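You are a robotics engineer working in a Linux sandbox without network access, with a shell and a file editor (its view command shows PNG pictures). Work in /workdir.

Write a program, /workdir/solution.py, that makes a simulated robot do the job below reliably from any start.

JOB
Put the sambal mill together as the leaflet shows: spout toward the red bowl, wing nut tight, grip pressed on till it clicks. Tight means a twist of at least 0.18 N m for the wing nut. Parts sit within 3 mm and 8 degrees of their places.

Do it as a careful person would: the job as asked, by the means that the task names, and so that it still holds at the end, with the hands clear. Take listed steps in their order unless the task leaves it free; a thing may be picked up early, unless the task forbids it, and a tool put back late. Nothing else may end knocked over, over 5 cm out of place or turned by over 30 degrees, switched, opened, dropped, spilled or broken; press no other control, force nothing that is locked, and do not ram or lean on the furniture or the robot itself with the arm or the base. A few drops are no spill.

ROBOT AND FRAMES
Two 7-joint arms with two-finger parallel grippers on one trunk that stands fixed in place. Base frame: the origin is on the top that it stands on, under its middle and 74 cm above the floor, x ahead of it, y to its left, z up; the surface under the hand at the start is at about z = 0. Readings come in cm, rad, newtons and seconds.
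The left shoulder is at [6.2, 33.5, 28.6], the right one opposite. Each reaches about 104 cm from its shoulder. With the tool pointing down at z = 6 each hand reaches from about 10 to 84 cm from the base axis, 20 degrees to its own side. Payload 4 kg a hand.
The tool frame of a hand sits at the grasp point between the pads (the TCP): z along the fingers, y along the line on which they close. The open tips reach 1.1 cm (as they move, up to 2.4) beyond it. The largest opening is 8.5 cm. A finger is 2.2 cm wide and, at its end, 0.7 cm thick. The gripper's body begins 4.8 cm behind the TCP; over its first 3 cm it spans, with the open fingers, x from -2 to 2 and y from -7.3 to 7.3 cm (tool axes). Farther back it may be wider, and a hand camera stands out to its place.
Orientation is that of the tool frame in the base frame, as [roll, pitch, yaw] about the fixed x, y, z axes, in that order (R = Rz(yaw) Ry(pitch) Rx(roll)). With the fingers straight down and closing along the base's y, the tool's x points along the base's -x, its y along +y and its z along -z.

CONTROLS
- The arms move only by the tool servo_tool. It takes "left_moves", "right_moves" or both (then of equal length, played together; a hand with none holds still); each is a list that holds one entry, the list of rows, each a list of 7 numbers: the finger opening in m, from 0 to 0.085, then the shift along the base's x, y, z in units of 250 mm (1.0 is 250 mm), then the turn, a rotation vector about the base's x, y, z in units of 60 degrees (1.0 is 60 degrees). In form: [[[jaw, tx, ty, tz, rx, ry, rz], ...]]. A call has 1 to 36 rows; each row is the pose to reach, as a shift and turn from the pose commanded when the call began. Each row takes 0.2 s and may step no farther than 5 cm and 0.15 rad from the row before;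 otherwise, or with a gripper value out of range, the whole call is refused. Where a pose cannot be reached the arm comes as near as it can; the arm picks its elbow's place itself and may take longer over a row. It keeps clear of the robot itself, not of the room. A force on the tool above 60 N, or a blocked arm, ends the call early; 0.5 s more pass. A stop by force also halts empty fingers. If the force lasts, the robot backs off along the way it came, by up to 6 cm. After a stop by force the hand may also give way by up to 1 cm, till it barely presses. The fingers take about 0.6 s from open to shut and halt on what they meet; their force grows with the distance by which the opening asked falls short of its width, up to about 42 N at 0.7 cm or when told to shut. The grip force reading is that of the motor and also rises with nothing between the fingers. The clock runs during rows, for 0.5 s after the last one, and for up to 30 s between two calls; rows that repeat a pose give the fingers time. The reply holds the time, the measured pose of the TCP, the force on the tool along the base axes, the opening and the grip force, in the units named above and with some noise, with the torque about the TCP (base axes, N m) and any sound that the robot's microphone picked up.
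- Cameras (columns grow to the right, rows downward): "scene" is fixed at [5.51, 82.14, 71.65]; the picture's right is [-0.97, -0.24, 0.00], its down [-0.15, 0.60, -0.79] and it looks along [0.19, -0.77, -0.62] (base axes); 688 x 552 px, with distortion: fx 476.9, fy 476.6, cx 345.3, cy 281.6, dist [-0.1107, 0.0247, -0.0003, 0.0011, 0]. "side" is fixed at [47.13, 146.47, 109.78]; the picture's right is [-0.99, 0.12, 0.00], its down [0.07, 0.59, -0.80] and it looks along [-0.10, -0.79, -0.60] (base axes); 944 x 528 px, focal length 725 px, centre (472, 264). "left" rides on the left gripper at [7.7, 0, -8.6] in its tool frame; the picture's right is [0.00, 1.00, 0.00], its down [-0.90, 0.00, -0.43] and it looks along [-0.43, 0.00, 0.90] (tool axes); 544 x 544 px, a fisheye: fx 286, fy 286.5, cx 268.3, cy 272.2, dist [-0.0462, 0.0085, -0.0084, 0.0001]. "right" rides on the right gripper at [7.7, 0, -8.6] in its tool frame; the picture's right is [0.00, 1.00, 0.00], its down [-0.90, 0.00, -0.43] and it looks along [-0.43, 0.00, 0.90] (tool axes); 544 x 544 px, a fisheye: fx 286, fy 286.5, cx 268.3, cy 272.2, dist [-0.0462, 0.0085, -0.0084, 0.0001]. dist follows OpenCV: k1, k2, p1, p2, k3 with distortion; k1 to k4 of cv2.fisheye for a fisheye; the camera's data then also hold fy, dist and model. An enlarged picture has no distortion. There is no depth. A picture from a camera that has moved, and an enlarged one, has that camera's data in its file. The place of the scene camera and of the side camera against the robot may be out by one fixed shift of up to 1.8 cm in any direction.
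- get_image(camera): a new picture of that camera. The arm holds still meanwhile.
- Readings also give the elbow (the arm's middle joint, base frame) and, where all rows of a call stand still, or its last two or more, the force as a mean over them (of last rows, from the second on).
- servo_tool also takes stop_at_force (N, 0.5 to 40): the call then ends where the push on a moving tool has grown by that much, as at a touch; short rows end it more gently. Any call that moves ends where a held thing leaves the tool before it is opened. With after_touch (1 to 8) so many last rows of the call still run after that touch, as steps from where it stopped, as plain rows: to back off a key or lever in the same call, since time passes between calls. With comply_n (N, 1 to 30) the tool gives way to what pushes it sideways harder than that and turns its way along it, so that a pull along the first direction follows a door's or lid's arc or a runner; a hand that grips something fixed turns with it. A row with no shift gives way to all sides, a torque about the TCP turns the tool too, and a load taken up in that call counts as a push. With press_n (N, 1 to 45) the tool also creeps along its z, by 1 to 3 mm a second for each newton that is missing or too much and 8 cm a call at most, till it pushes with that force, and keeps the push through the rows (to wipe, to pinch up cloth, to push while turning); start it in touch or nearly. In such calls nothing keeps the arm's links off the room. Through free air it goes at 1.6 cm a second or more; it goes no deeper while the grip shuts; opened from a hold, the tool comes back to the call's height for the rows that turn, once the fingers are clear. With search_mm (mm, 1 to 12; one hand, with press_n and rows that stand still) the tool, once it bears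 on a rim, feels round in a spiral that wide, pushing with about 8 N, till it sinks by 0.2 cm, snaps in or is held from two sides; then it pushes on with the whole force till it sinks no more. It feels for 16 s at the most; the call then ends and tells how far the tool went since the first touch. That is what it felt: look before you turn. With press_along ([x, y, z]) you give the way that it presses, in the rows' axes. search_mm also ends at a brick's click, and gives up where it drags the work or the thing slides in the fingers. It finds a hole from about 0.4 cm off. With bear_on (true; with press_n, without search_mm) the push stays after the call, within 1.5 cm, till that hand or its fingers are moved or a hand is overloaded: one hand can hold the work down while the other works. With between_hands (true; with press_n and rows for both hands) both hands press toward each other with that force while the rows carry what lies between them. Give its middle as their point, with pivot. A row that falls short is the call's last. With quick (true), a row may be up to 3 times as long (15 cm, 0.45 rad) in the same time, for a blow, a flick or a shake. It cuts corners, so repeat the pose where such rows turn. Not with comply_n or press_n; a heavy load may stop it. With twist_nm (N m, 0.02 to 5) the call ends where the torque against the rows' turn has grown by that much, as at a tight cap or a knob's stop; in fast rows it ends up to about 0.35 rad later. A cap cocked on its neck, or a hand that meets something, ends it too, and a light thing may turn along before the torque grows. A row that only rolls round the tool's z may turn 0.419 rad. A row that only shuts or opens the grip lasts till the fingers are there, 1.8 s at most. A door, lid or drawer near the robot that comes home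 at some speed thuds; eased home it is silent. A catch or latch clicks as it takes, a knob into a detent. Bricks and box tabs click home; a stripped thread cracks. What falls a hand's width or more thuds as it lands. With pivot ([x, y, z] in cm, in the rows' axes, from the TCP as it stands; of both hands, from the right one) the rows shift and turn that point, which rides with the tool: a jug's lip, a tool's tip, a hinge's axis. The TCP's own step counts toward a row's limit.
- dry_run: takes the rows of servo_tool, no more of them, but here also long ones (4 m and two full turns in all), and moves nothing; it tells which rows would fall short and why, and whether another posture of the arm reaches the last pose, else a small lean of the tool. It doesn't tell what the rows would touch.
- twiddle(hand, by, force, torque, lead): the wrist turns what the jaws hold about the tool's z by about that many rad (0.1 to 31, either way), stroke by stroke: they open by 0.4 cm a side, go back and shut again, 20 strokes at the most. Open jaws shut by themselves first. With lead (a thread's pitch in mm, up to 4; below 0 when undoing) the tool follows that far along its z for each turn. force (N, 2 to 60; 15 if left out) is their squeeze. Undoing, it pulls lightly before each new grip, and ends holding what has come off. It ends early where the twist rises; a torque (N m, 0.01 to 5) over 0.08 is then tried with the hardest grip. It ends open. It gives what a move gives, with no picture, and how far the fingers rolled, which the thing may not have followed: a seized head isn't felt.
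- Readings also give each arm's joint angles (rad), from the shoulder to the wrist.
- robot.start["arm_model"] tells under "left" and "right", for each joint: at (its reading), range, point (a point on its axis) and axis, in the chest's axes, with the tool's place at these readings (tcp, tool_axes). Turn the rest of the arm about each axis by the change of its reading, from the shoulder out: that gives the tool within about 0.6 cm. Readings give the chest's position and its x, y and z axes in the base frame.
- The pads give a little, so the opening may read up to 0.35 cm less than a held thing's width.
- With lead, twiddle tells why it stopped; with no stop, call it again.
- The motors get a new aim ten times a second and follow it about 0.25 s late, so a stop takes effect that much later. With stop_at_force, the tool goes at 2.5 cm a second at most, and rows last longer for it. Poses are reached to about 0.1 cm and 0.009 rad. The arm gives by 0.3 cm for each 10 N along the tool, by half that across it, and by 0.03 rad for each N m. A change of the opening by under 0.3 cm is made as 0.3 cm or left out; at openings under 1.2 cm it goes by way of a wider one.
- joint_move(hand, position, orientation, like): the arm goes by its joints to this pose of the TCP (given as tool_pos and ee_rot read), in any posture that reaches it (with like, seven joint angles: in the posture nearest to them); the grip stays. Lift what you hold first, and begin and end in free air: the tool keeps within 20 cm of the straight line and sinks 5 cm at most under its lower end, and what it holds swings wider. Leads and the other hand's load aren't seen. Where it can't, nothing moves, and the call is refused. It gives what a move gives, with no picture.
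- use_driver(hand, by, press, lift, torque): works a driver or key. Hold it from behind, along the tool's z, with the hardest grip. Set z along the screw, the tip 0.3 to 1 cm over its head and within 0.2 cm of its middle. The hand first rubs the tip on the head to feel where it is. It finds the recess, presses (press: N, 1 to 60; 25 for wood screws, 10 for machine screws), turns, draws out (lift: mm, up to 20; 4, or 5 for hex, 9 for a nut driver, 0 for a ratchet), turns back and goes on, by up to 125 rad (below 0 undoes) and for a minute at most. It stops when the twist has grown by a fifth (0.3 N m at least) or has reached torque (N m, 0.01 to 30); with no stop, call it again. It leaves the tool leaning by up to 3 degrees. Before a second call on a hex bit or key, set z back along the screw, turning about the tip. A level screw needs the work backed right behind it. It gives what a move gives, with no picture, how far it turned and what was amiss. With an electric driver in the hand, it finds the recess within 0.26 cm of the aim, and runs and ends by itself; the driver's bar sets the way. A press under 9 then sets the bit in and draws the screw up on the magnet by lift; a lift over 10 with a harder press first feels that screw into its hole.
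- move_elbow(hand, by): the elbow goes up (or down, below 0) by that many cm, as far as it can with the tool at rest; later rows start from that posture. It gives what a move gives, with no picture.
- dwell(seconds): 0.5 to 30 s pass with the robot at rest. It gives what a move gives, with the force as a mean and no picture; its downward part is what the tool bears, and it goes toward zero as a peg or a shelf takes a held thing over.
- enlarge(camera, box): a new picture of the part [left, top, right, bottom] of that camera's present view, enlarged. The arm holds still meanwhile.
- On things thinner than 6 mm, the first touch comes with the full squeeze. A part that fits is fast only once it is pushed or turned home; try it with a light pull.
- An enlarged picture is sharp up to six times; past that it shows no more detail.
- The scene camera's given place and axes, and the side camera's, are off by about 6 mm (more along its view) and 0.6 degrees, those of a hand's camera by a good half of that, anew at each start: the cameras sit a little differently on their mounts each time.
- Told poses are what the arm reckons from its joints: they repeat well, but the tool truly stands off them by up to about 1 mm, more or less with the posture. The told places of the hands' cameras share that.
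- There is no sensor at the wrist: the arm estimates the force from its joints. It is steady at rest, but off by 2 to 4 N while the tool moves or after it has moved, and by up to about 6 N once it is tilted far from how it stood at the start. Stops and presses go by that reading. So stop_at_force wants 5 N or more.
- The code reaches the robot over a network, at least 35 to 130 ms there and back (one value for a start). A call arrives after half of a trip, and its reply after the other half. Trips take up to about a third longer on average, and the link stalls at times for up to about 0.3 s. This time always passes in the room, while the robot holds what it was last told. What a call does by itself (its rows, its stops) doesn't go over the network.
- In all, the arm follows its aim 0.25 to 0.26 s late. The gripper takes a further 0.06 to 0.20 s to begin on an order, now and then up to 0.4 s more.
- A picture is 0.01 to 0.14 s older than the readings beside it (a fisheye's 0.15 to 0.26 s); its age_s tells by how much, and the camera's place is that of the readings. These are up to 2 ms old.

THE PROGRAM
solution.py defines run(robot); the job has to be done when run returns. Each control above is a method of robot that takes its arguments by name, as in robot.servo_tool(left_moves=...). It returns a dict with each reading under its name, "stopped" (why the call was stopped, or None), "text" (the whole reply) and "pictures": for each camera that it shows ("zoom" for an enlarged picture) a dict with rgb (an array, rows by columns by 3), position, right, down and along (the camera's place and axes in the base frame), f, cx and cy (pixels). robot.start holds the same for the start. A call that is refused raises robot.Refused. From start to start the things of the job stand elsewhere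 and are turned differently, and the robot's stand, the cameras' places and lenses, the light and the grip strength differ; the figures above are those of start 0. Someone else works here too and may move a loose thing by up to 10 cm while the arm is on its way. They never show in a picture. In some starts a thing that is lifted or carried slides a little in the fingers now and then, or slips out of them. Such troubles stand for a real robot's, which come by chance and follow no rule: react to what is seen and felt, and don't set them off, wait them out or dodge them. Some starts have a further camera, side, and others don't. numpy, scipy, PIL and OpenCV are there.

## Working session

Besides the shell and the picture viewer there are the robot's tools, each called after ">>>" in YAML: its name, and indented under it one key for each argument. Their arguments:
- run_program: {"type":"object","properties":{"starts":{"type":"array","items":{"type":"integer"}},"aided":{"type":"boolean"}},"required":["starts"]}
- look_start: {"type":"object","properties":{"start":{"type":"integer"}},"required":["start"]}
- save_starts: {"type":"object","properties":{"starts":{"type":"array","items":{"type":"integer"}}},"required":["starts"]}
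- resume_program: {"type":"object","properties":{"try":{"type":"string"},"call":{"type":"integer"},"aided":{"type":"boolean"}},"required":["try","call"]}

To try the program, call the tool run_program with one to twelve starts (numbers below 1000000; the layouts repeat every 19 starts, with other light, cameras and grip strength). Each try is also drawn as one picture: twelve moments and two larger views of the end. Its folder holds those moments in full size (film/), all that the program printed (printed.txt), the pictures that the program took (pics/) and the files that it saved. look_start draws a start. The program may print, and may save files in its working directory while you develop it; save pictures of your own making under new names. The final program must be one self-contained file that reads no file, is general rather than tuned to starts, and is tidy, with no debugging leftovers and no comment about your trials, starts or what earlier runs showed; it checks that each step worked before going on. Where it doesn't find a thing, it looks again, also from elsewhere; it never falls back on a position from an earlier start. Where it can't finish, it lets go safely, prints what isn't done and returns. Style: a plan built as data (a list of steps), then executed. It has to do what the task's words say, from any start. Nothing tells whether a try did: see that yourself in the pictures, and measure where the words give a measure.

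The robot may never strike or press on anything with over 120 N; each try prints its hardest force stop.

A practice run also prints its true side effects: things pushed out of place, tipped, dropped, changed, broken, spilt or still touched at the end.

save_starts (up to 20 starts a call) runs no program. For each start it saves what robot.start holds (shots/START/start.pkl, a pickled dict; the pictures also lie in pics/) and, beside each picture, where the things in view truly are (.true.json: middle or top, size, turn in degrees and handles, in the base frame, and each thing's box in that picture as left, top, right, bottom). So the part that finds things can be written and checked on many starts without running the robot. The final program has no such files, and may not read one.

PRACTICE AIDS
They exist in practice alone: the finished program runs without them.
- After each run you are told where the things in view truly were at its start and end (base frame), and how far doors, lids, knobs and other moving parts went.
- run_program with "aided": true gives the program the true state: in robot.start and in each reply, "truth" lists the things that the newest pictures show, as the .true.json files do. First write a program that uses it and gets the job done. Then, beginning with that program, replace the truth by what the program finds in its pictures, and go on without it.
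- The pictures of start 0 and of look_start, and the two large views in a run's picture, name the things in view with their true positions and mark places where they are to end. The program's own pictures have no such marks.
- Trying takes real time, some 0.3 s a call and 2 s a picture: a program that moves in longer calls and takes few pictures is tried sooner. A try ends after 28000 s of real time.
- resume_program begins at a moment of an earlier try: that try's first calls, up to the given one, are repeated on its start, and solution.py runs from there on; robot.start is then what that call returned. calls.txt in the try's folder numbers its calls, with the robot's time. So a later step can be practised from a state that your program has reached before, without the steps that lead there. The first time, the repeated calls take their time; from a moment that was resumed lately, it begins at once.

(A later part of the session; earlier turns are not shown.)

```bash
cd /workdir && wc -l src/*.py && cat src/75_survey.py src/82_find.py
```

```text
    30 src/00_head.py
   122 src/10_geom.py
   134 src/20_arm.py
   127 src/30_shapes.py
   225 src/40_parts.py
   232 src/50_views.py
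   133 src/60_hand.py
    93 src/70_routes.py
   114 src/75_survey.py
   173 src/80_cell.py
   168 src/82_find.py
   209 src/85_moves.py
   321 src/90_steps.py
    75 src/95_plan.py
  2156 total
# ---------------------------------------------------------------- finding things on the table

CELL = 0.5
FLOOR_PLAN = np.stack(np.meshgrid(np.arange(-45, 85, CELL), np.arange(-80, 90, CELL), 0.0, indexing="ij"), -1)[:, :, 0]
NEAR_ROBOT = np.linalg.norm(FLOOR_PLAN - (15, 0, 0), axis=-1) < 42


def lay_out(view, height, table):
    """Lay the view over the floor plan at some height: give the pixels, where it shows them, and their colours."""
    if height not in view.plans:
        points = FLOOR_PLAN + height * UP
        pixels = view.project(points).astype(np.float32)
        shown = view.frames(pixels) & (np.linalg.norm(points - view.eye, axis=-1) < 2.2 * (view.eye[2] - height))
        shown[shown] = in_sight(view.eye, points[shown], view.blockers)
        logs = np.log(cv2.GaussianBlur(view.rgb, (0, 0), 1.2) + 6)
        detail = cv2.GaussianBlur(np.abs(logs[..., 1] - cv2.GaussianBlur(logs[..., 1], (0, 0), 2)), (0, 0), 2)
        colours = sample(np.dstack([logs[..., ::2] - logs[..., 1:2], detail]), pixels)
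        if np.any(shown & table):
            colours -= np.median(colours[shown & table], axis=0)
        view.plans[height] = pixels, shown, colours
    return view.plans[height]


def silhouettes(view, places):
    """A mask of the picture that covers the things at these places."""
    mask = np.zeros(view.rgb.shape[:2], np.uint8)
    for thing, pose in places.items():
        for solid in thing.shape.solids + thing.shape.plain:
            points = apply(pose, solid.edges(apply(inverse(pose), view.eye), 1.5)[:, 0])
            cv2.fillConvexPoly(mask, cv2.convexHull(view.project(points).astype(np.int32)), 255)
    return cv2.dilate(mask, np.ones((7, 7), np.uint8))


def colour_votes(views, thing, table, places):
    """For each point of the floor plan: how many views show the thing's colour, and how many show anything unknown."""
    votes = np.zeros((2,) + table.shape, int)
    for view in views:
        pixels, shown, colours = lay_out(view, thing.level, table)
        shown = shown & (sample(silhouettes(view, places), pixels) == 0)
        alike = [(low < colours[..., k]) & (colours[..., k] < high) for k, (low, high) in enumerate(thing.colour)]
        votes += [shown & np.all(alike, axis=0), shown]
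    return votes


def patches(views, thing, table, zone, places):
    """The points of each patch in a zone of the table that has the thing's colour, those of the likeliest size first."""
    hits, seen = colour_votes(views, thing, table, places)
    labels, count = ndimage.label(ndimage.binary_dilation(table & (hits > 0.55 * seen)))
    expected = np.prod(np.ptp(thing.outline(), axis=0)[:2] + CELL) / CELL ** 2
    found = []
    for patch in (labels == k + 1 for k in range(count)):
        if patch.sum() > 0.25 * expected and np.any(patch & zone):
            points = FLOOR_PLAN[patch]
            odd = np.abs(np.log([len(points) / expected, np.ptp(points, axis=0).max() / CELL / np.sqrt(expected)])).sum()
            found.append((odd - np.log(hits[patch].max()), points))
    return [patch for _, patch in sorted(found, key=lambda one: one[0])]


def match(thing, rests, reach, views, screens, plane=np.eye(3)):
    """Fit the thing near one of the poses in which it may rest, turned any way about the vertical."""
    found = []
    for rest in rests:
        points = apply(rest, thing.outline())
        middle = (points.min(axis=0) + points.max(axis=0)) / 2
        tipped = rest[2, 2] < 0.99
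        period = 2 * np.pi if tipped else thing.period
        turns = np.linspace(0, period, 1 + int(period * np.ptp(points, axis=0)[:2].max() / 1.3), endpoint=False)
        for turn in turns:
            pose = frame(middle, turn) @ shifted(rest, -middle)
            found.append((*search(thing.shape, pose, views, reach, steps=int(np.clip(reach / 0.3, 4, 14)),
                                  screens=screens, plane=plane), period))
    free = np.abs(plane[:2]).max(axis=0)
    fits = [refine(thing.shape, pose, views, np.r_[free, 0, 0, 0.2 * bool(period)], 0.5, screens)
            for pose, _, period in sorted(found, key=lambda one: one[1])[-4:]]
    return max(fits, key=lambda fit: fit.proof)


def densest(share, size):
    """The middle of the square of that size that is filled best, and how well it is."""
    filled = cv2.GaussianBlur(cv2.blur(share.astype(np.float32), (int(size / CELL) | 1,) * 2), (0, 0), 2)
    return FLOOR_PLAN[np.unravel_index(filled.argmax(), filled.shape)], filled.max()


def find_mill(views):
    """The pose of the mill, turned toward the bowl beside it, or None."""
    (green, seen), (red, _) = (colour_votes(views, thing, NEAR_ROBOT, {}) for thing in (MILL, BOWL))
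    mill, green = densest(green / np.maximum(seen, 1), 12)
    bowl, red = densest(red / np.maximum(seen, 1) * (np.linalg.norm(FLOOR_PLAN - mill, axis=-1) < 24), 8)
    if min(green, red) < 0.4:
        return None
    guess = frame(mill, np.arctan2(*(bowl - mill)[1::-1]) - np.pi / 2)
    guess = search(MILL.shape, guess, views, 3.0, np.arange(-30, 31, 5) * DEG)[0]
    return refine(MILL.shape, guess, views, slack=0.8).pose


def find_leaflet(views, mill):
    """The leaflet stands somewhere behind the mill and faces it."""
    found = [search(LEAFLET.shape, mill @ frame((20, y, 0)), views, 8, np.arange(-24, 25, 3) * DEG, 10)
             for y in (-16, 0, 16)]
    return refine(LEAFLET.shape, max(found, key=lambda one: one[1])[0], views, slack=1.2).pose


def table_round(mill, margin=0.0):
    """Which points of the floor plan are on the table that the mill is bolted to, and so far from its edge."""
    return box(mill, (-37, -62, -99), (45, 62, 99))(FLOOR_PLAN) < -margin


def room_round(mill, leaflet):
    """The walls behind and beside the table, and the sheet of the leaflet."""
    return [wall(apply(mill, (45, 0, 0)), -mill[:3, 0]), wall(apply(mill, (0, -79, 0)), mill[:3, 1]),
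            box(leaflet @ frame(pitch=29.5 * DEG), (-0.3, -21.5, -2), (4, 21.5, 31)),
            box(leaflet, (10, -21.5, 0), (20, 21.5, 18))]


# ---------------------------------------------------------------- looking for things

def loose_parts(cell):
    return [part for part in PARTS if part not in cell.mounted + [hand.part for hand in cell.hands]]


def screens_near(cell, spot, without):
    return [(thing.shape, place) for thing, place in cell.places.items()
            if thing not in without and np.linalg.norm(place[:2, 3] - spot[:2]) < 22]


def read_board(cell, view):
    """See which of the small rings are on the peg board, be it on a peg or beside one; a bare peg is as blue as the board."""
    board = cell.places[PEG_BOARD]
    screens = [(PEG_BOARD.shape, board)]

    def blueness(points):
        red, _, blue = np.median(sample(view.rgb, view.project(points)), axis=0) + 6
        return np.log(blue / red)

    bare = blueness(apply(board, grid((-0.6, 0, 0.6), (-1.5, 0, 1.5), [0.7])))
    for ring in (part for part in loose_parts(cell) if part in (SPACER, WASHER)):
        for rests, reach in ((PEGS, 0.4), ([(-3, 0, 0.7), (3, 0, 0.7)], 3.0)):
            fit = match(ring, [board @ frame(rest) for rest in rests], reach, [view], screens)
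            top = apply(fit.pose, ring.outline()[8:] * (0.7, 0.7, 1))
            if fit.support > SURE and blueness(top) < bare - 0.2 and box(board, *PEG_BOARD.box)(fit.pose[:3, 3] * (1, 1, 0)) < 0.1:
                cell.places[ring] = fit.pose
                break


def fit_again(thing, pose, views, screens):
    """Fit a thing that may have fallen to several views; it may also lean or lie on something."""
    fit = match(thing, [pose], 1.5, views, screens)
    if fit.proof > 0.85:
        return fit
    tipped = [nudged(fit.pose, tilt * DEG * np.array([0, 0, 0, np.cos(way), np.sin(way), 0]))
              for tilt in (16, 34) for way in AROUND[::3]]
    starts = [shifted(pose, thing.foot(fit.pose) - thing.foot(pose)) for pose in tipped] + [shifted(fit.pose, 0.8 * UP)]
    found = sorted((search(thing.shape, start, views, 2.0, steps=7, screens=screens) for start in starts), key=lambda one: one[1])
    propped = max((refine(thing.shape, start, views, (0.4, 0.4, 0.4, 0.1, 0.1, 0.1), 1.0, screens)
                   for start in [fit.pose, found[-1][0], found[-2][0]]), key=lambda fit: fit.proof)
    return propped if propped.proof > fit.proof + 0.1 else fit


def identify(cell, wanted, patch, fallen):
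    """Take an enlarged picture of a patch, and note which thing it is, if any; the grey parts are told apart by shape.

    What is in doubt, or may have fallen over, has to be borne out by pictures from other sides.
    """
    spot, extent = patch.mean(axis=0), np.ptp(patch, axis=0).max()
    stray = 0.5 * np.ptp(wanted.outline(), axis=0).max() * fallen
    corners = spot + np.array(grid((-1, 1), (-1, 1), [0])) * (0.5 * extent + max(stray, 2.5))
    hand = cell.camera_over(patch + wanted.level * UP)
    if not hand:
        return
    views = [hand.look(np.vstack([corners, corners + wanted.outline()[:, 2].max() * UP]))]
    rivals = [part for part in loose_parts(cell) if part.colour is GREY and wanted.colour in (GREY, SPECK)]
    things = list(dict.fromkeys([wanted] + rivals))
    screens, found = screens_near(cell, spot, things), []
    for thing in things:
        reach = np.clip(0.5 * extent - 0.25 * np.ptp(thing.outline(), axis=0)[:2].min(), max(stray, 2), 6)
        found += [(thing, match(thing, [shifted(thing.resting(*tip), spot)], reach, views, screens))
                  for tip in [(0, 0), *thing.falls * (fallen and thing is wanted)]]
    for least, enough in ((0.3, 2) if fallen else (0.4, SURE), (0.4, 0.68), (SURE, SURE)):
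        best = max(fit.proof for _, fit in found)
        if not least < best < enough:
            break
        found = [(thing, fit) for thing, fit in found if fit.proof > 0.6 * best]
        views = cell.another_view(np.vstack([apply(fit.pose, thing.outline() * 1.2) for thing, fit in found]), views)
        found = [(thing, fit_again(thing, fit.pose, views, screens)) for thing, fit in found]
    if best >= enough:
        thing, fit = max(found, key=lambda one: (one[1].proof >= enough) * (one[1].proof - 0.45) * one[1].shown)
        cell.places[thing] = fit.pose
        if thing is PEG_BOARD:
            read_board(cell, views[0])


def hunt(cell, things, views, zones, fallen=False):
    """Look for things in the views, and then from new places over one zone of the table after the other."""
    table = table_round(cell.places[MILL], 1.5)
    for obstacle in cell.fixtures + cell.obstacles([LEAFLET]) + [hand.arm.column for hand in cell.hands]:
        table &= obstacle(FLOOR_PLAN + UP) > 0.5
    tried = []
    for zone in zones:
        unseen = zone & table
        while True:
            for thing in things:
                for _ in range(4):
                    fresh = [] if thing in cell.places else [
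                        patch for patch in patches(views, thing, table, zone, cell.places) if not any(
                            other is thing and np.linalg.norm(patch.mean(axis=0) - spot) < 1.5 for other, spot in tried)]
                    if not fresh:
                        break
                    tried.append((thing, fresh[0].mean(axis=0)))
                    identify(cell, thing, fresh[0], fallen)
            if all(thing in cell.places for thing in things):
                return
            unseen &= colour_votes(views, NUT, table, cell.places)[1] < 2
            target, share = densest(unseen, 20)
            if share < 0.08:
                break
            away = np.linalg.norm(FLOOR_PLAN - target, axis=-1)
            hand = cell.camera_over(FLOOR_PLAN[unseen & (away < 22)], anew=True)
            views += [hand.look()] if hand else []
            unseen &= away > 12


def survey(cell, _):
    """Find the mill and the room round it, calibrate the cameras on it, and find everything on the table."""
    views = []
    for turn in (0, 0.35, -0.7, 0.35):
        for hand in cell.hands:
            hand.shift((0, 0, 3 * abs(turn), 0, 0.5 * turn, turn))
            views.append(hand.look())
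        mill = find_mill(views)
        if mill is not None:
            break
    else:
        raise Trouble("the mill and the red bowl are nowhere to be seen")
    cell.places = {MILL: mill, LEAFLET: find_leaflet(views, mill)}
    cell.fixtures, cell.searching = TRUNK + room_round(mill, cell.places[LEAFLET]), True
    for hand in cell.hands:
        cell.make_room(hand)
        views += cell.calibrate(hand)
    hunt(cell, [*TUBS, BOWL, PEG_BOARD, CRANK, GRIP, PAN, HOPPER, UPPER_BURR, LOWER_BURR, NUT, SPACER, WASHER], views, [True])
    cell.searching = False


def look_on_post(cell, part, place):
    """See whether a part that was lost over a post has come to rest on it."""
    post = min(cell.posts(), key=lambda post: np.linalg.norm(post[:2] - place[:2, 3]))
    rests = [frame(post + height * UP) for height in ((2,) if post[2] > 1 else (7, 11, 15, 19))]
    points = np.vstack([apply(rest, part.outline()) for rest in rests])
    for hand in cell.hands:
        cell.make_room(hand)
        tools = viewpoints(points.mean(axis=0), AROUND, (35, 50), (34, 44), [0])
        cell.take_view(hand, tools, np.zeros(len(tools)))
        fit = match(part, rests, 2.0, [hand.look(points)], cell.screens(part), np.array([UP, 0 * UP, UP]))
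        if fit.support > SURE:
            cell.places[part] = fit.pose
            return


def find(cell, part):
    """Make sure that a part's place is known, unless it is in a hand."""
    if part in cell.places or any(hand.part is part for hand in cell.hands):
        return
    last = cell.last_seen.get(part, cell.places[MILL])
    away = np.linalg.norm(FLOOR_PLAN[..., :2] - last[:2, 3], axis=-1)
    cell.searching = True
    try:
        if cell.on_post(last):
            look_on_post(cell, part, last)
        things = [part]
        if part in (SPACER, WASHER):
            things.insert(0, PEG_BOARD)
            cell.lose(PEG_BOARD)
        if part not in cell.places:
            hand = cell.camera_over(FLOOR_PLAN[away < 12], anew=True)
            hunt(cell, things, [hand.look()] if hand else [], [away < 15, away < 35, True], fallen=True)
        if part not in cell.places and not cell.on_post(last):
            look_on_post(cell, part, last)
    finally:
        cell.searching = False
    if part not in cell.places:
        raise Trouble(f"the {part.name} is nowhere to be seen")
```

```bash
cd /workdir && cat src/50_views.py dev/offline.py dev/hook.py
```

```text
# ---------------------------------------------------------------- pictures

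MOUNT = np.array([[0, -0.9026, -0.4305, 7.76], [1, 0, 0, 0], [0, -0.4305, 0.9026, -8.6], [0, 0, 0, 1]])


class Lens:
    """A hand camera; fix is the correction to its told place, in its own axes."""

    def __init__(self, picture):
        self.data = {key: value for key, value in picture.items() if key != "rgb"}
        self.size = picture["rgb"].shape[1::-1]
        self.fix = np.eye(4)


def to_pixels(data, points):
    """Project points given in a camera's own axes."""
    x, y, z = np.moveaxis(points, -1, 0)
    if data.get("model") == "fisheye":
        off = np.maximum(np.hypot(x, y), 1e-9)
        angle = np.minimum(np.arctan2(off, z), 1.3)
        scale = angle * np.polyval(np.r_[data["dist"][::-1], 1], angle ** 2) / off
    else:
        scale = 1 / np.maximum(z, 1e-3)
    return np.stack([data["f"] * x * scale + data["cx"] - 0.5,
                     data.get("fy", data["f"]) * y * scale + data["cy"] - 0.5], -1)


def in_sight(eye, points, blockers):
    """Which points have none of the balls between them and the eye."""
    if len(points) > 1000:
        return np.concatenate([in_sight(eye, some, blockers) for some in np.array_split(points, len(points) // 500)])
    rays, centres = points - eye, blockers[:, :3] - eye
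    nearest = unit(rays) @ centres.T
    depth = np.clip(nearest, 0, np.linalg.norm(rays, axis=1, keepdims=True) - 0.15)
    return ~np.any(np.sum(centres ** 2, axis=1) - 2 * depth * nearest + depth ** 2 < blockers[:, 3] ** 2, axis=1)


class View:
    """One picture from a hand camera, with the balls that may stand in its way."""

    def __init__(self, picture, lens, opening, others=()):
        self.data, self.lens = picture, lens
        self.rgb = picture["rgb"].astype(np.float32)
        self.told = frame(picture["position"])
        self.told[:3, :3] = Rotation.from_matrix(
            np.array([picture["right"], picture["down"], picture["along"]]).T).as_matrix()
        self.tool = self.told @ inverse(MOUNT)
        own = np.vstack([finger_balls(opening), BODY_BALLS[:13]])
        self.blockers = np.vstack([carry(self.tool, own + (0, 0, 0, 0.06)), *others])
        self._slopes, self.plans = {}, {}

    @property
    def pose(self):
        return self.told @ self.lens.fix

    @property
    def eye(self):
        return self.pose[:3, 3]

    def project(self, points, fix=None):
        pose = self.pose if fix is None else self.pose @ fix
        return to_pixels(self.data, (points - pose[:3, 3]) @ pose[:3, :3])

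    def pixel_size(self, point):
        """The length that one pixel covers at a point."""
        across = unit(np.cross(point - self.eye, self.pose[:3, 1]))
        return 0.1 / np.linalg.norm(self.project(point + 0.1 * across) - self.project(point))

    def frames(self, pixels, border=3):
        inside = np.all((pixels > border) & (pixels < np.array(self.rgb.shape[1::-1]) - 1 - border), axis=-1)
        if self.data.get("model") == "fisheye":
            inside &= np.hypot(pixels[..., 0] - self.data["cx"], pixels[..., 1] - self.data["cy"]) < self.data["f"]
        return inside

    def shows(self, points):
        """Which points are in the picture and not behind the robot."""
        return self.frames(self.project(points)) & in_sight(self.eye, points, self.blockers)

    def slopes(self, blur):
        """Colour gradients along columns and rows, scaled to read as the height of a step."""
        blur = round(max(blur, 1.0) * 2) / 2
        if blur not in self._slopes:
            self._slopes = dict(list(self._slopes.items())[-1:])
            smooth = cv2.GaussianBlur(self.rgb, (0, 0), blur) * float(2.5 * np.hypot(blur, 1) / 8)
            self._slopes[blur] = cv2.Sobel(smooth, cv2.CV_32F, 1, 0), cv2.Sobel(smooth, cv2.CV_32F, 0, 1)
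        return self._slopes[blur]


def sample(image, pixels):
    flat = pixels.reshape(-1, 2).astype(np.float32)
    pad = -len(flat) % 1024
    flat = np.vstack([flat, np.zeros((pad, 2), np.float32)]).reshape(-1, 1024, 2)
    values = cv2.remap(image, flat, None, cv2.INTER_LINEAR, borderMode=cv2.BORDER_REPLICATE)
    values = values.reshape((-1,) + image.shape[2:])
    return values[:len(values) - pad].reshape(pixels.shape[:-1] + image.shape[2:])


# ---------------------------------------------------------------- fitting models to pictures

def visible_edges(shape, pose, view, step, screens=()):
    """The model's edge points that the view should show, their normals in the picture, and how many others hide."""
    eye = apply(inverse(pose), view.eye)
    points, directions = shape.edge_points(eye, step)
    facing = ~shape.hides(points, eye)
    keep = facing & view.shows(apply(pose, points))
    for other, place in screens:
        home = inverse(place)
        keep[keep] = ~other.hides(apply(home @ pose, points[keep]), apply(home, view.eye))
    points, directions = points[keep], directions[keep]
    tangents = view.project(apply(pose, points + 0.01 * directions)) - view.project(apply(pose, points))
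    return points, unit(tangents)[:, ::-1] * (1, -1), facing.sum() - keep.sum()


def edge_strength(view, pixels, normals, blur):
    """How clearly an edge runs through each pixel across the given normal, from 0 to 1."""
    across, down = (sample(image, pixels) for image in view.slopes(blur))
    facing = np.sum((across * normals[..., :1] + down * normals[..., 1:]) ** 2, axis=-1)
    askew = np.sum((across * normals[..., 1:] - down * normals[..., :1]) ** 2, axis=-1)
    return facing / (facing + 6 * askew + 14.0 ** 2)


def search(shape, pose, views, reach, turns=(0.0,), steps=8, screens=(), plane=np.eye(3)):
    """Slide and turn the model in a plane (two axes and its normal); give the best pose and its mean edge strength."""
    ticks = np.linspace(-reach, reach, 2 * steps + 1)
    slides = np.array(grid(ticks, ticks, [0])) @ plane
    best = (0.0, pose)
    for turn in turns:
        turned = nudged(pose, np.r_[0, 0, 0, turn * plane[2]])
        total, count, hidden = np.zeros(len(slides)), 0, 0
        for view in views:
            points, normals, unseen = visible_edges(shape, turned, view, max(0.25, reach / steps), screens)
            every = 1 + len(points) // 160
            points, normals, hidden = points[::every], normals[::every], hidden + unseen / every
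            if len(points):
                pixels = view.project(apply(turned, points) + slides[:, None])
                blur = 0.4 * reach / steps / view.pixel_size(pose[:3, 3])
                total += (edge_strength(view, pixels, normals, min(blur, 8)) * view.frames(pixels)).sum(axis=1)
                count += len(points)
        score = total.max() / max(count, 20, 0.6 * (count + hidden))
        if score > best[0]:
            best = (score, shifted(turned, slides[total.argmax()]))
    return best[1], best[0]


def edges_near(view, pixels, normals, reach):
    """For each point up to three edges along its normal: their offsets and weights."""
    offsets = np.arange(-reach - 1, reach + 2)
    tangents = normals[:, ::-1] * (1, -1)
    spots = (pixels[:, None, None] + normals[:, None, None] * offsets[:, None, None]
             + tangents[:, None, None] * np.array([-3, -1.5, 0, 1.5, 3])[:, None])
    across, down = (sample(image, spots).mean(axis=2) for image in view.slopes(1))
    height = np.linalg.norm(across * normals[:, None, :1] + down * normals[:, None, 1:], axis=-1)
    askew = np.linalg.norm(across * normals[:, None, 1:] - down * normals[:, None, :1], axis=-1)
    before, here, after = height[:, :-2], height[:, 1:-1], height[:, 2:]
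    peak = (here >= before) & (here > after) & (here > 5) & (here > 2 * askew[:, 1:-1])
    place = offsets[1:-1] + 0.5 * (before - after) / np.minimum(before - 2 * here + after, -1e-6)
    order = np.argsort(-here * peak, axis=1)[:, :3]
    weight = peak * here ** 2 / (here ** 2 + 14.0 ** 2)
    return np.take_along_axis(place * peak, order, 1), np.take_along_axis(weight, order, 1)


FLAT = (5, 5, 0, 0, 0, 0.5)
SURE = 0.55               # the support from which a fit is believed


@dataclass
class Fit:
    pose: np.ndarray
    support: float        # the share of the model's visible edges that the pictures bear out
    fixes: list           # for each camera, how it has to be moved in its own axes
    shown: float = 0.0    # the length of those edges
    hidden: float = 0.0   # the length of those that other things hide

    @property
    def proof(self):
        """The support, or less if much of the thing is hidden."""
        return self.support * min(1, self.shown / (0.6 * (self.shown + self.hidden) + 1e-9))


def refine(shape, pose, views, doubt=FLAT, slack=0.25, screens=(), camera_doubt=(0,) * 6, anchor=None):
    """Fit the pose to the edges in the views.

    doubt is how far the pose may be off in x, y, z and the three turns (0 holds it fixed), and camera_doubt
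    the same for each camera. An anchor, one of the screens, is taken to be in place and shows the cameras' errors.
    """
    lenses = list(dict.fromkeys(view.lens for view in views))
    doubts = np.r_[doubt, np.tile(camera_doubt, len(lenses))]
    free = np.flatnonzero(doubts)
    state = np.zeros(len(doubts))

    def matches(view, body, width):
        """For each visible edge point: how its pixel moves with the state, and the edges near it."""
        first = 6 + 6 * lenses.index(view.lens)

        def place(state):
            return nudged(pose, state[:6]) if body is shape else anchor[1]

        def project(points, state):
            return view.project(apply(place(state), points), nudged(np.eye(4), state[first:first + 6]))

        size = view.pixel_size(nudged(pose, state[:6])[:3, 3])
        hiding = [screen for screen in [*screens, (shape, nudged(pose, state[:6]))] if screen[0] is not body]
        step = max(0.08, 7 * size)
        points, normals, hidden = visible_edges(body, place(state), view, step, hiding)
        lengths[:] += np.array([len(points), hidden]) * step * (body is shape)
        if len(points) < 5:
            return None
        pixels, spread = project(points, state), max(width / size / 2, 0.022 / size, 1.0)
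        slopes = [np.sum((project(points, state + 1e-4 * np.eye(len(state))[k]) - pixels) * normals, 1) / 1e-4 for k in free]
        return (np.array(slopes).T, *edges_near(view, pixels, normals, int(2 * spread) + 2),
                np.full((len(points), 1), spread), np.full((len(points), 1), body is shape))

    for width in slack * np.array([1, 0.4, 0.15, 0]):
        lengths = np.zeros(2)
        rows = [matches(view, body, width) for view in views for body in [shape] + ([anchor[0]] if anchor else [])]
        if not any(row and row[-1].any() for row in rows):
            return Fit(pose, 0.0, [np.eye(4)] * len(lenses))
        slopes, offsets, weights, spread, own = (np.vstack(column) for column in zip(*filter(None, rows)))
        step = np.zeros(len(free))
        for shrink in (1, 1, 0.8, 0.8, 0.6, 0.6):
            misses = offsets - (slopes @ step)[:, None]
            noise = np.maximum(spread * shrink, 0.9)
            belief = weights * np.exp(-0.5 * (misses / noise) ** 2)
            belief = belief / (belief.sum(axis=1, keepdims=True) + 0.15) / noise ** 2
            normal = slopes.T @ (slopes * belief.sum(axis=1, keepdims=True)) + np.diag(doubts[free] ** -2)
            step = np.linalg.solve(normal, slopes.T @ (belief * offsets).sum(axis=1) - state[free] / doubts[free] ** 2)
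        state[free] += step
    borne_out = np.any((np.abs(misses) < 1.8 * spread) & (weights > 0.15), axis=1)
    return Fit(nudged(pose, state[:6]), float(borne_out[own[:, 0]].mean()),
               [nudged(np.eye(4), step) for step in state[6:].reshape(-1, 6)], *lengths)


import glob,json,sys
for f in sorted(glob.glob('/workdir/src/*.py')): exec(open(f).read())
exec(open('/workdir/dev/common.py').read())
class FakeRobot:
    class Refused(Exception): pass
    def __init__(s,n): s.start=pickle.load(open(f'/workdir/shots/{n}/start.pkl','rb'))
def truth_of(n):
    T={}
    for f in glob.glob(f'/workdir/shots/{n}/pics/*.true.json'):
        for t in json.load(open(f))['things']: T[t['name']]=t
    T.update(pickle.load(open(f'/workdir/surv/{n%19}.pkl','rb'))['truth'])
    return T
import base64,zlib
def load_state(run,k):
    st=pickle.loads(zlib.decompress(base64.b64decode(open(f'/workdir/runs/{run}/state_{k}.txt').read()))); n=int(run.split('start')[1])
    r=FakeRobot(n%19); r.start.update({k:v for k,v in st['start'].items() if k!='pictures'}); c=Cell(r); fill_from_truth(c,truth_of(n%19)); by={t.name:t for t in PARTS+[MILL,BOWL,PEG_BOARD]}
    c.places={by[k]:v for k,v in st['places'].items()}; c.mounted=[by[k] for k in st['mounted']]
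    def swing(h,j,tool=None):
        t=h.arm.posture(j)[2]; h.readings.update({f'{h.side}_joint angles':j,f'{h.side}_tool_pos':t[:3,3],f'{h.side}_ee_rot':Rotation.from_matrix(t[:3,:3]).as_euler('xyz')})
    Hand.swing=swing
    return c
def survey_set(n):
    d=pickle.load(open(f'/workdir/surv/{n}.pkl','rb')); c=Cell(FakeRobot(n)); views=[]
    for h,f in zip(c.hands,d['fix']): h.lens.fix=f
    for data,right,bl in d['views']:
        v=View(data,c.hands[int(right)].lens,8.5); v.blockers=bl; views.append(v)
    return c,views,d
# ---- dev hook: logging, overlays, truth
import pickle, time, traceback, base64, zlib
LOG=open('log.txt','w'); DEV=dict(n=0,T={},pic=0,cell=None)
def log(*a): print(*a,file=LOG,flush=True)
def fmt(d): return f'{d[:3]} {(d[3:]/DEG).round(1)}'
_call=Hand.call
def call(h,control,**k):
    try: r=_call(h,control,**k)
    except Trouble as e: log('  REFUSED',e); raise
    DEV['n']+=1
    snd=[l.strip() for l in r['text'].split('\n') if 'heard' in l]
    opt={a:(np.round(b,1).tolist() if a!='hand' else '') for a,b in k.items() if a in('press_n','stop_at_force','twist_nm','search_mm')}
    if control!='dwell' or h.part:
        log(f'[{DEV["n"]} {r["clock"]:.0f}s] {h.side[0]} {control[:5]}',opt or '',h.pose[:3,3],('z=%.2f'%h.load[2,3]) if h.part else '','F',h.read('wrist_force').round(1),'Mz',h.read('moment')[2],'w',h.width,h.stopped or '',*snd)
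    if 'search_mm' in k: log('     ',r['text'].split('\n')[0][:300])
    if snd: print(f'[{DEV["n"]}]',*snd)
    return r
Hand.call=call
_view=Hand.view
def view(h,p): return _view(h,p)
class Spy:
    def __init__(s,r): s._r=r; s.start=r.start; s.Refused=r.Refused; DEV['T'].update({t['name']:t for t in r.start.get('truth') or []})
    def __getattr__(s,n):
        f=getattr(s._r,n)
        def g(**k):
            x=f(**k)
            if n in('get_image','enlarge'): DEV['n']+=1
            for t in x.get('truth') or []:
                o=DEV['T'].get(t['name']); c=DEV['cell']
                if o and c and np.linalg.norm(np.subtract(o['centre'],t['centre']))>0.5 and not any(h.part and h.part.name==t['name'] for h in c.hands): log('  TRUTH moved',t['name'],o['centre'],'->',t['centre'],t.get('yaw'))
                DEV['T'][t['name']]=t
            return x
        return g
def dump(tag,views,items,screens=(),fixes=None):
    ims=[]
    for v in views[:3]:
        im=np.clip((v.rgb/255.)**.7*255,0,255).astype(np.uint8).copy()
        for k,(sh,pose) in enumerate(items):
            pts,_,_=visible_edges(sh,pose,v,max(0.05,9*v.pixel_size(pose[:3,3])),[(t,p) for t,p in list(items)+list(screens) if t is not sh])
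            if len(pts):
                for u in v.project(apply(pose,pts),fixes[list(dict.fromkeys(w.lens for w in views)).index(v.lens)] if fixes else None): cv2.circle(im,(int(u[0]*16),int(u[1]*16)),18,((255,255,0),(0,255,255))[k>0],-1,cv2.LINE_AA,4)
        ims.append(cv2.resize(im,(600,600),interpolation=cv2.INTER_AREA))
    cv2.imwrite(f'ov{DEV["n"]:03d}_{tag}.jpg',np.hstack(ims)[...,::-1],[1,80])
NAMES={id(t.shape):t.name for t in PARTS+TUBS+[MILL,BOWL,PEG_BOARD,LEAFLET]}
_refine=refine
def refine(shape,pose,views,doubt=FLAT,slack=.25,screens=(),camera_doubt=(0,)*6,anchor=None):
    import sys
    f=_refine(shape,pose,views,doubt,slack,screens,camera_doubt,anchor); who=sys._getframe(1).f_code.co_name; name=NAMES.get(id(shape),'?')
    if who in('sight','fitted','follow_base','calibrate','inspect','confirm'):
        log(f'    fit {who} {name}',fmt(difference(pose,f.pose)),'sup %.2f'%f.support,*([x[:3,3] for x in f.fixes] if any(camera_doubt) else []))
        if who!='calibrate' and (who!='sight' or f.support<.6): dump(who+'_'+name.split()[-1],views,[(shape,f.pose)]+([anchor] if anchor else []),screens,f.fixes)
    return f
def save_state(c,tag):
    st=dict(n=DEV['n'],places={t.name:p for t,p in c.places.items()},mounted=[t.name for t in c.mounted],fix=[h.lens.fix for h in c.hands],jaw=[h.jaw for h in c.hands],
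      held=[(h.part.name if h.part else None,h.held,h.span) for h in c.hands],T=DEV['T'],start={k:(v if k!='pictures' else {s:{**p,'rgb':p['rgb'][:,:,:0]} for s,p in v.items() if s in('left','right')}) for k,v in c.robot.start.items() if k in('pictures','arm_model','chest position','chest axes')})
    open(f'state_{tag}.txt','w').write(base64.b64encode(zlib.compress(pickle.dumps(st))).decode()); log('STATE',tag,DEV['n'])
def truth_find(c,part):
    if part not in c.places:
        c.hands[0].look(); c.hands[1].look(); c.robot.get_image(camera='scene'); t=DEV['T'][part.name]; log('  FIND',t); c.places[part]=true_pose(t)
        if t.get('tilt',0)>20: print('DROPPED',t); raise SystemExit
def wrap_steps():
    for k,s in enumerate(PLAN):
        def act(c,seat,f=s.action,s=s,k=k):
            DEV['cell']=c; log('==',s.what,'rss',__import__('resource').getrusage(0).ru_maxrss//1024,'cpu',round(time.process_time()))
            try: f(c,seat)
            except Trouble as e: log('  TROUBLE',e); raise
            if seat: log('  TRUTH',{a:b for a,b in DEV['T'].get(seat.part.name,{}).items() if a in('centre','foot_top_z','yaw','tilt')})
            save_state(c,k)
        s.action=act
def snap(h):
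    h.other.look(apply(h.load,h.part.outline()*1.5)); T=DEV['T']; t=T.get(h.part.name)
    if t: log('   snap',t['foot_top_z'],t['yaw'],'crank',T['crank']['foot_top_z'],T['crank']['yaw'],'washer',T['nylon washer']['foot_top_z'],T['nylon washer']['yaw'])
def dev_tight(c,h):
    log('   TIGHT z',h.load[2,3].round(2))
    if not DEV.get('over'): return
    y0=yaw_of(h.pose); out=[]; n0=None
    for k in range(22):
        m=np.mean([c.robot.dwell(seconds=.5)[h.side+'_moment'][2] for _ in range(5)])
        h.other.look(apply(h.load,NUT.outline()*1.5)); n=DEV['T']['wing nut']['yaw']; n0=n if n0 is None else n0
        out.append('%.0f/%.0f:%.2f'%(wrap(y0-yaw_of(h.pose))/DEG,wrap(n0-n,360),m))
        if any('crack' in s for s in h.sounds) or abs(m)>1.3: break
        stroke(h,(1 if k<8 else 3)/180,3)
    log('OVER',' '.join(out),h.sounds)
```

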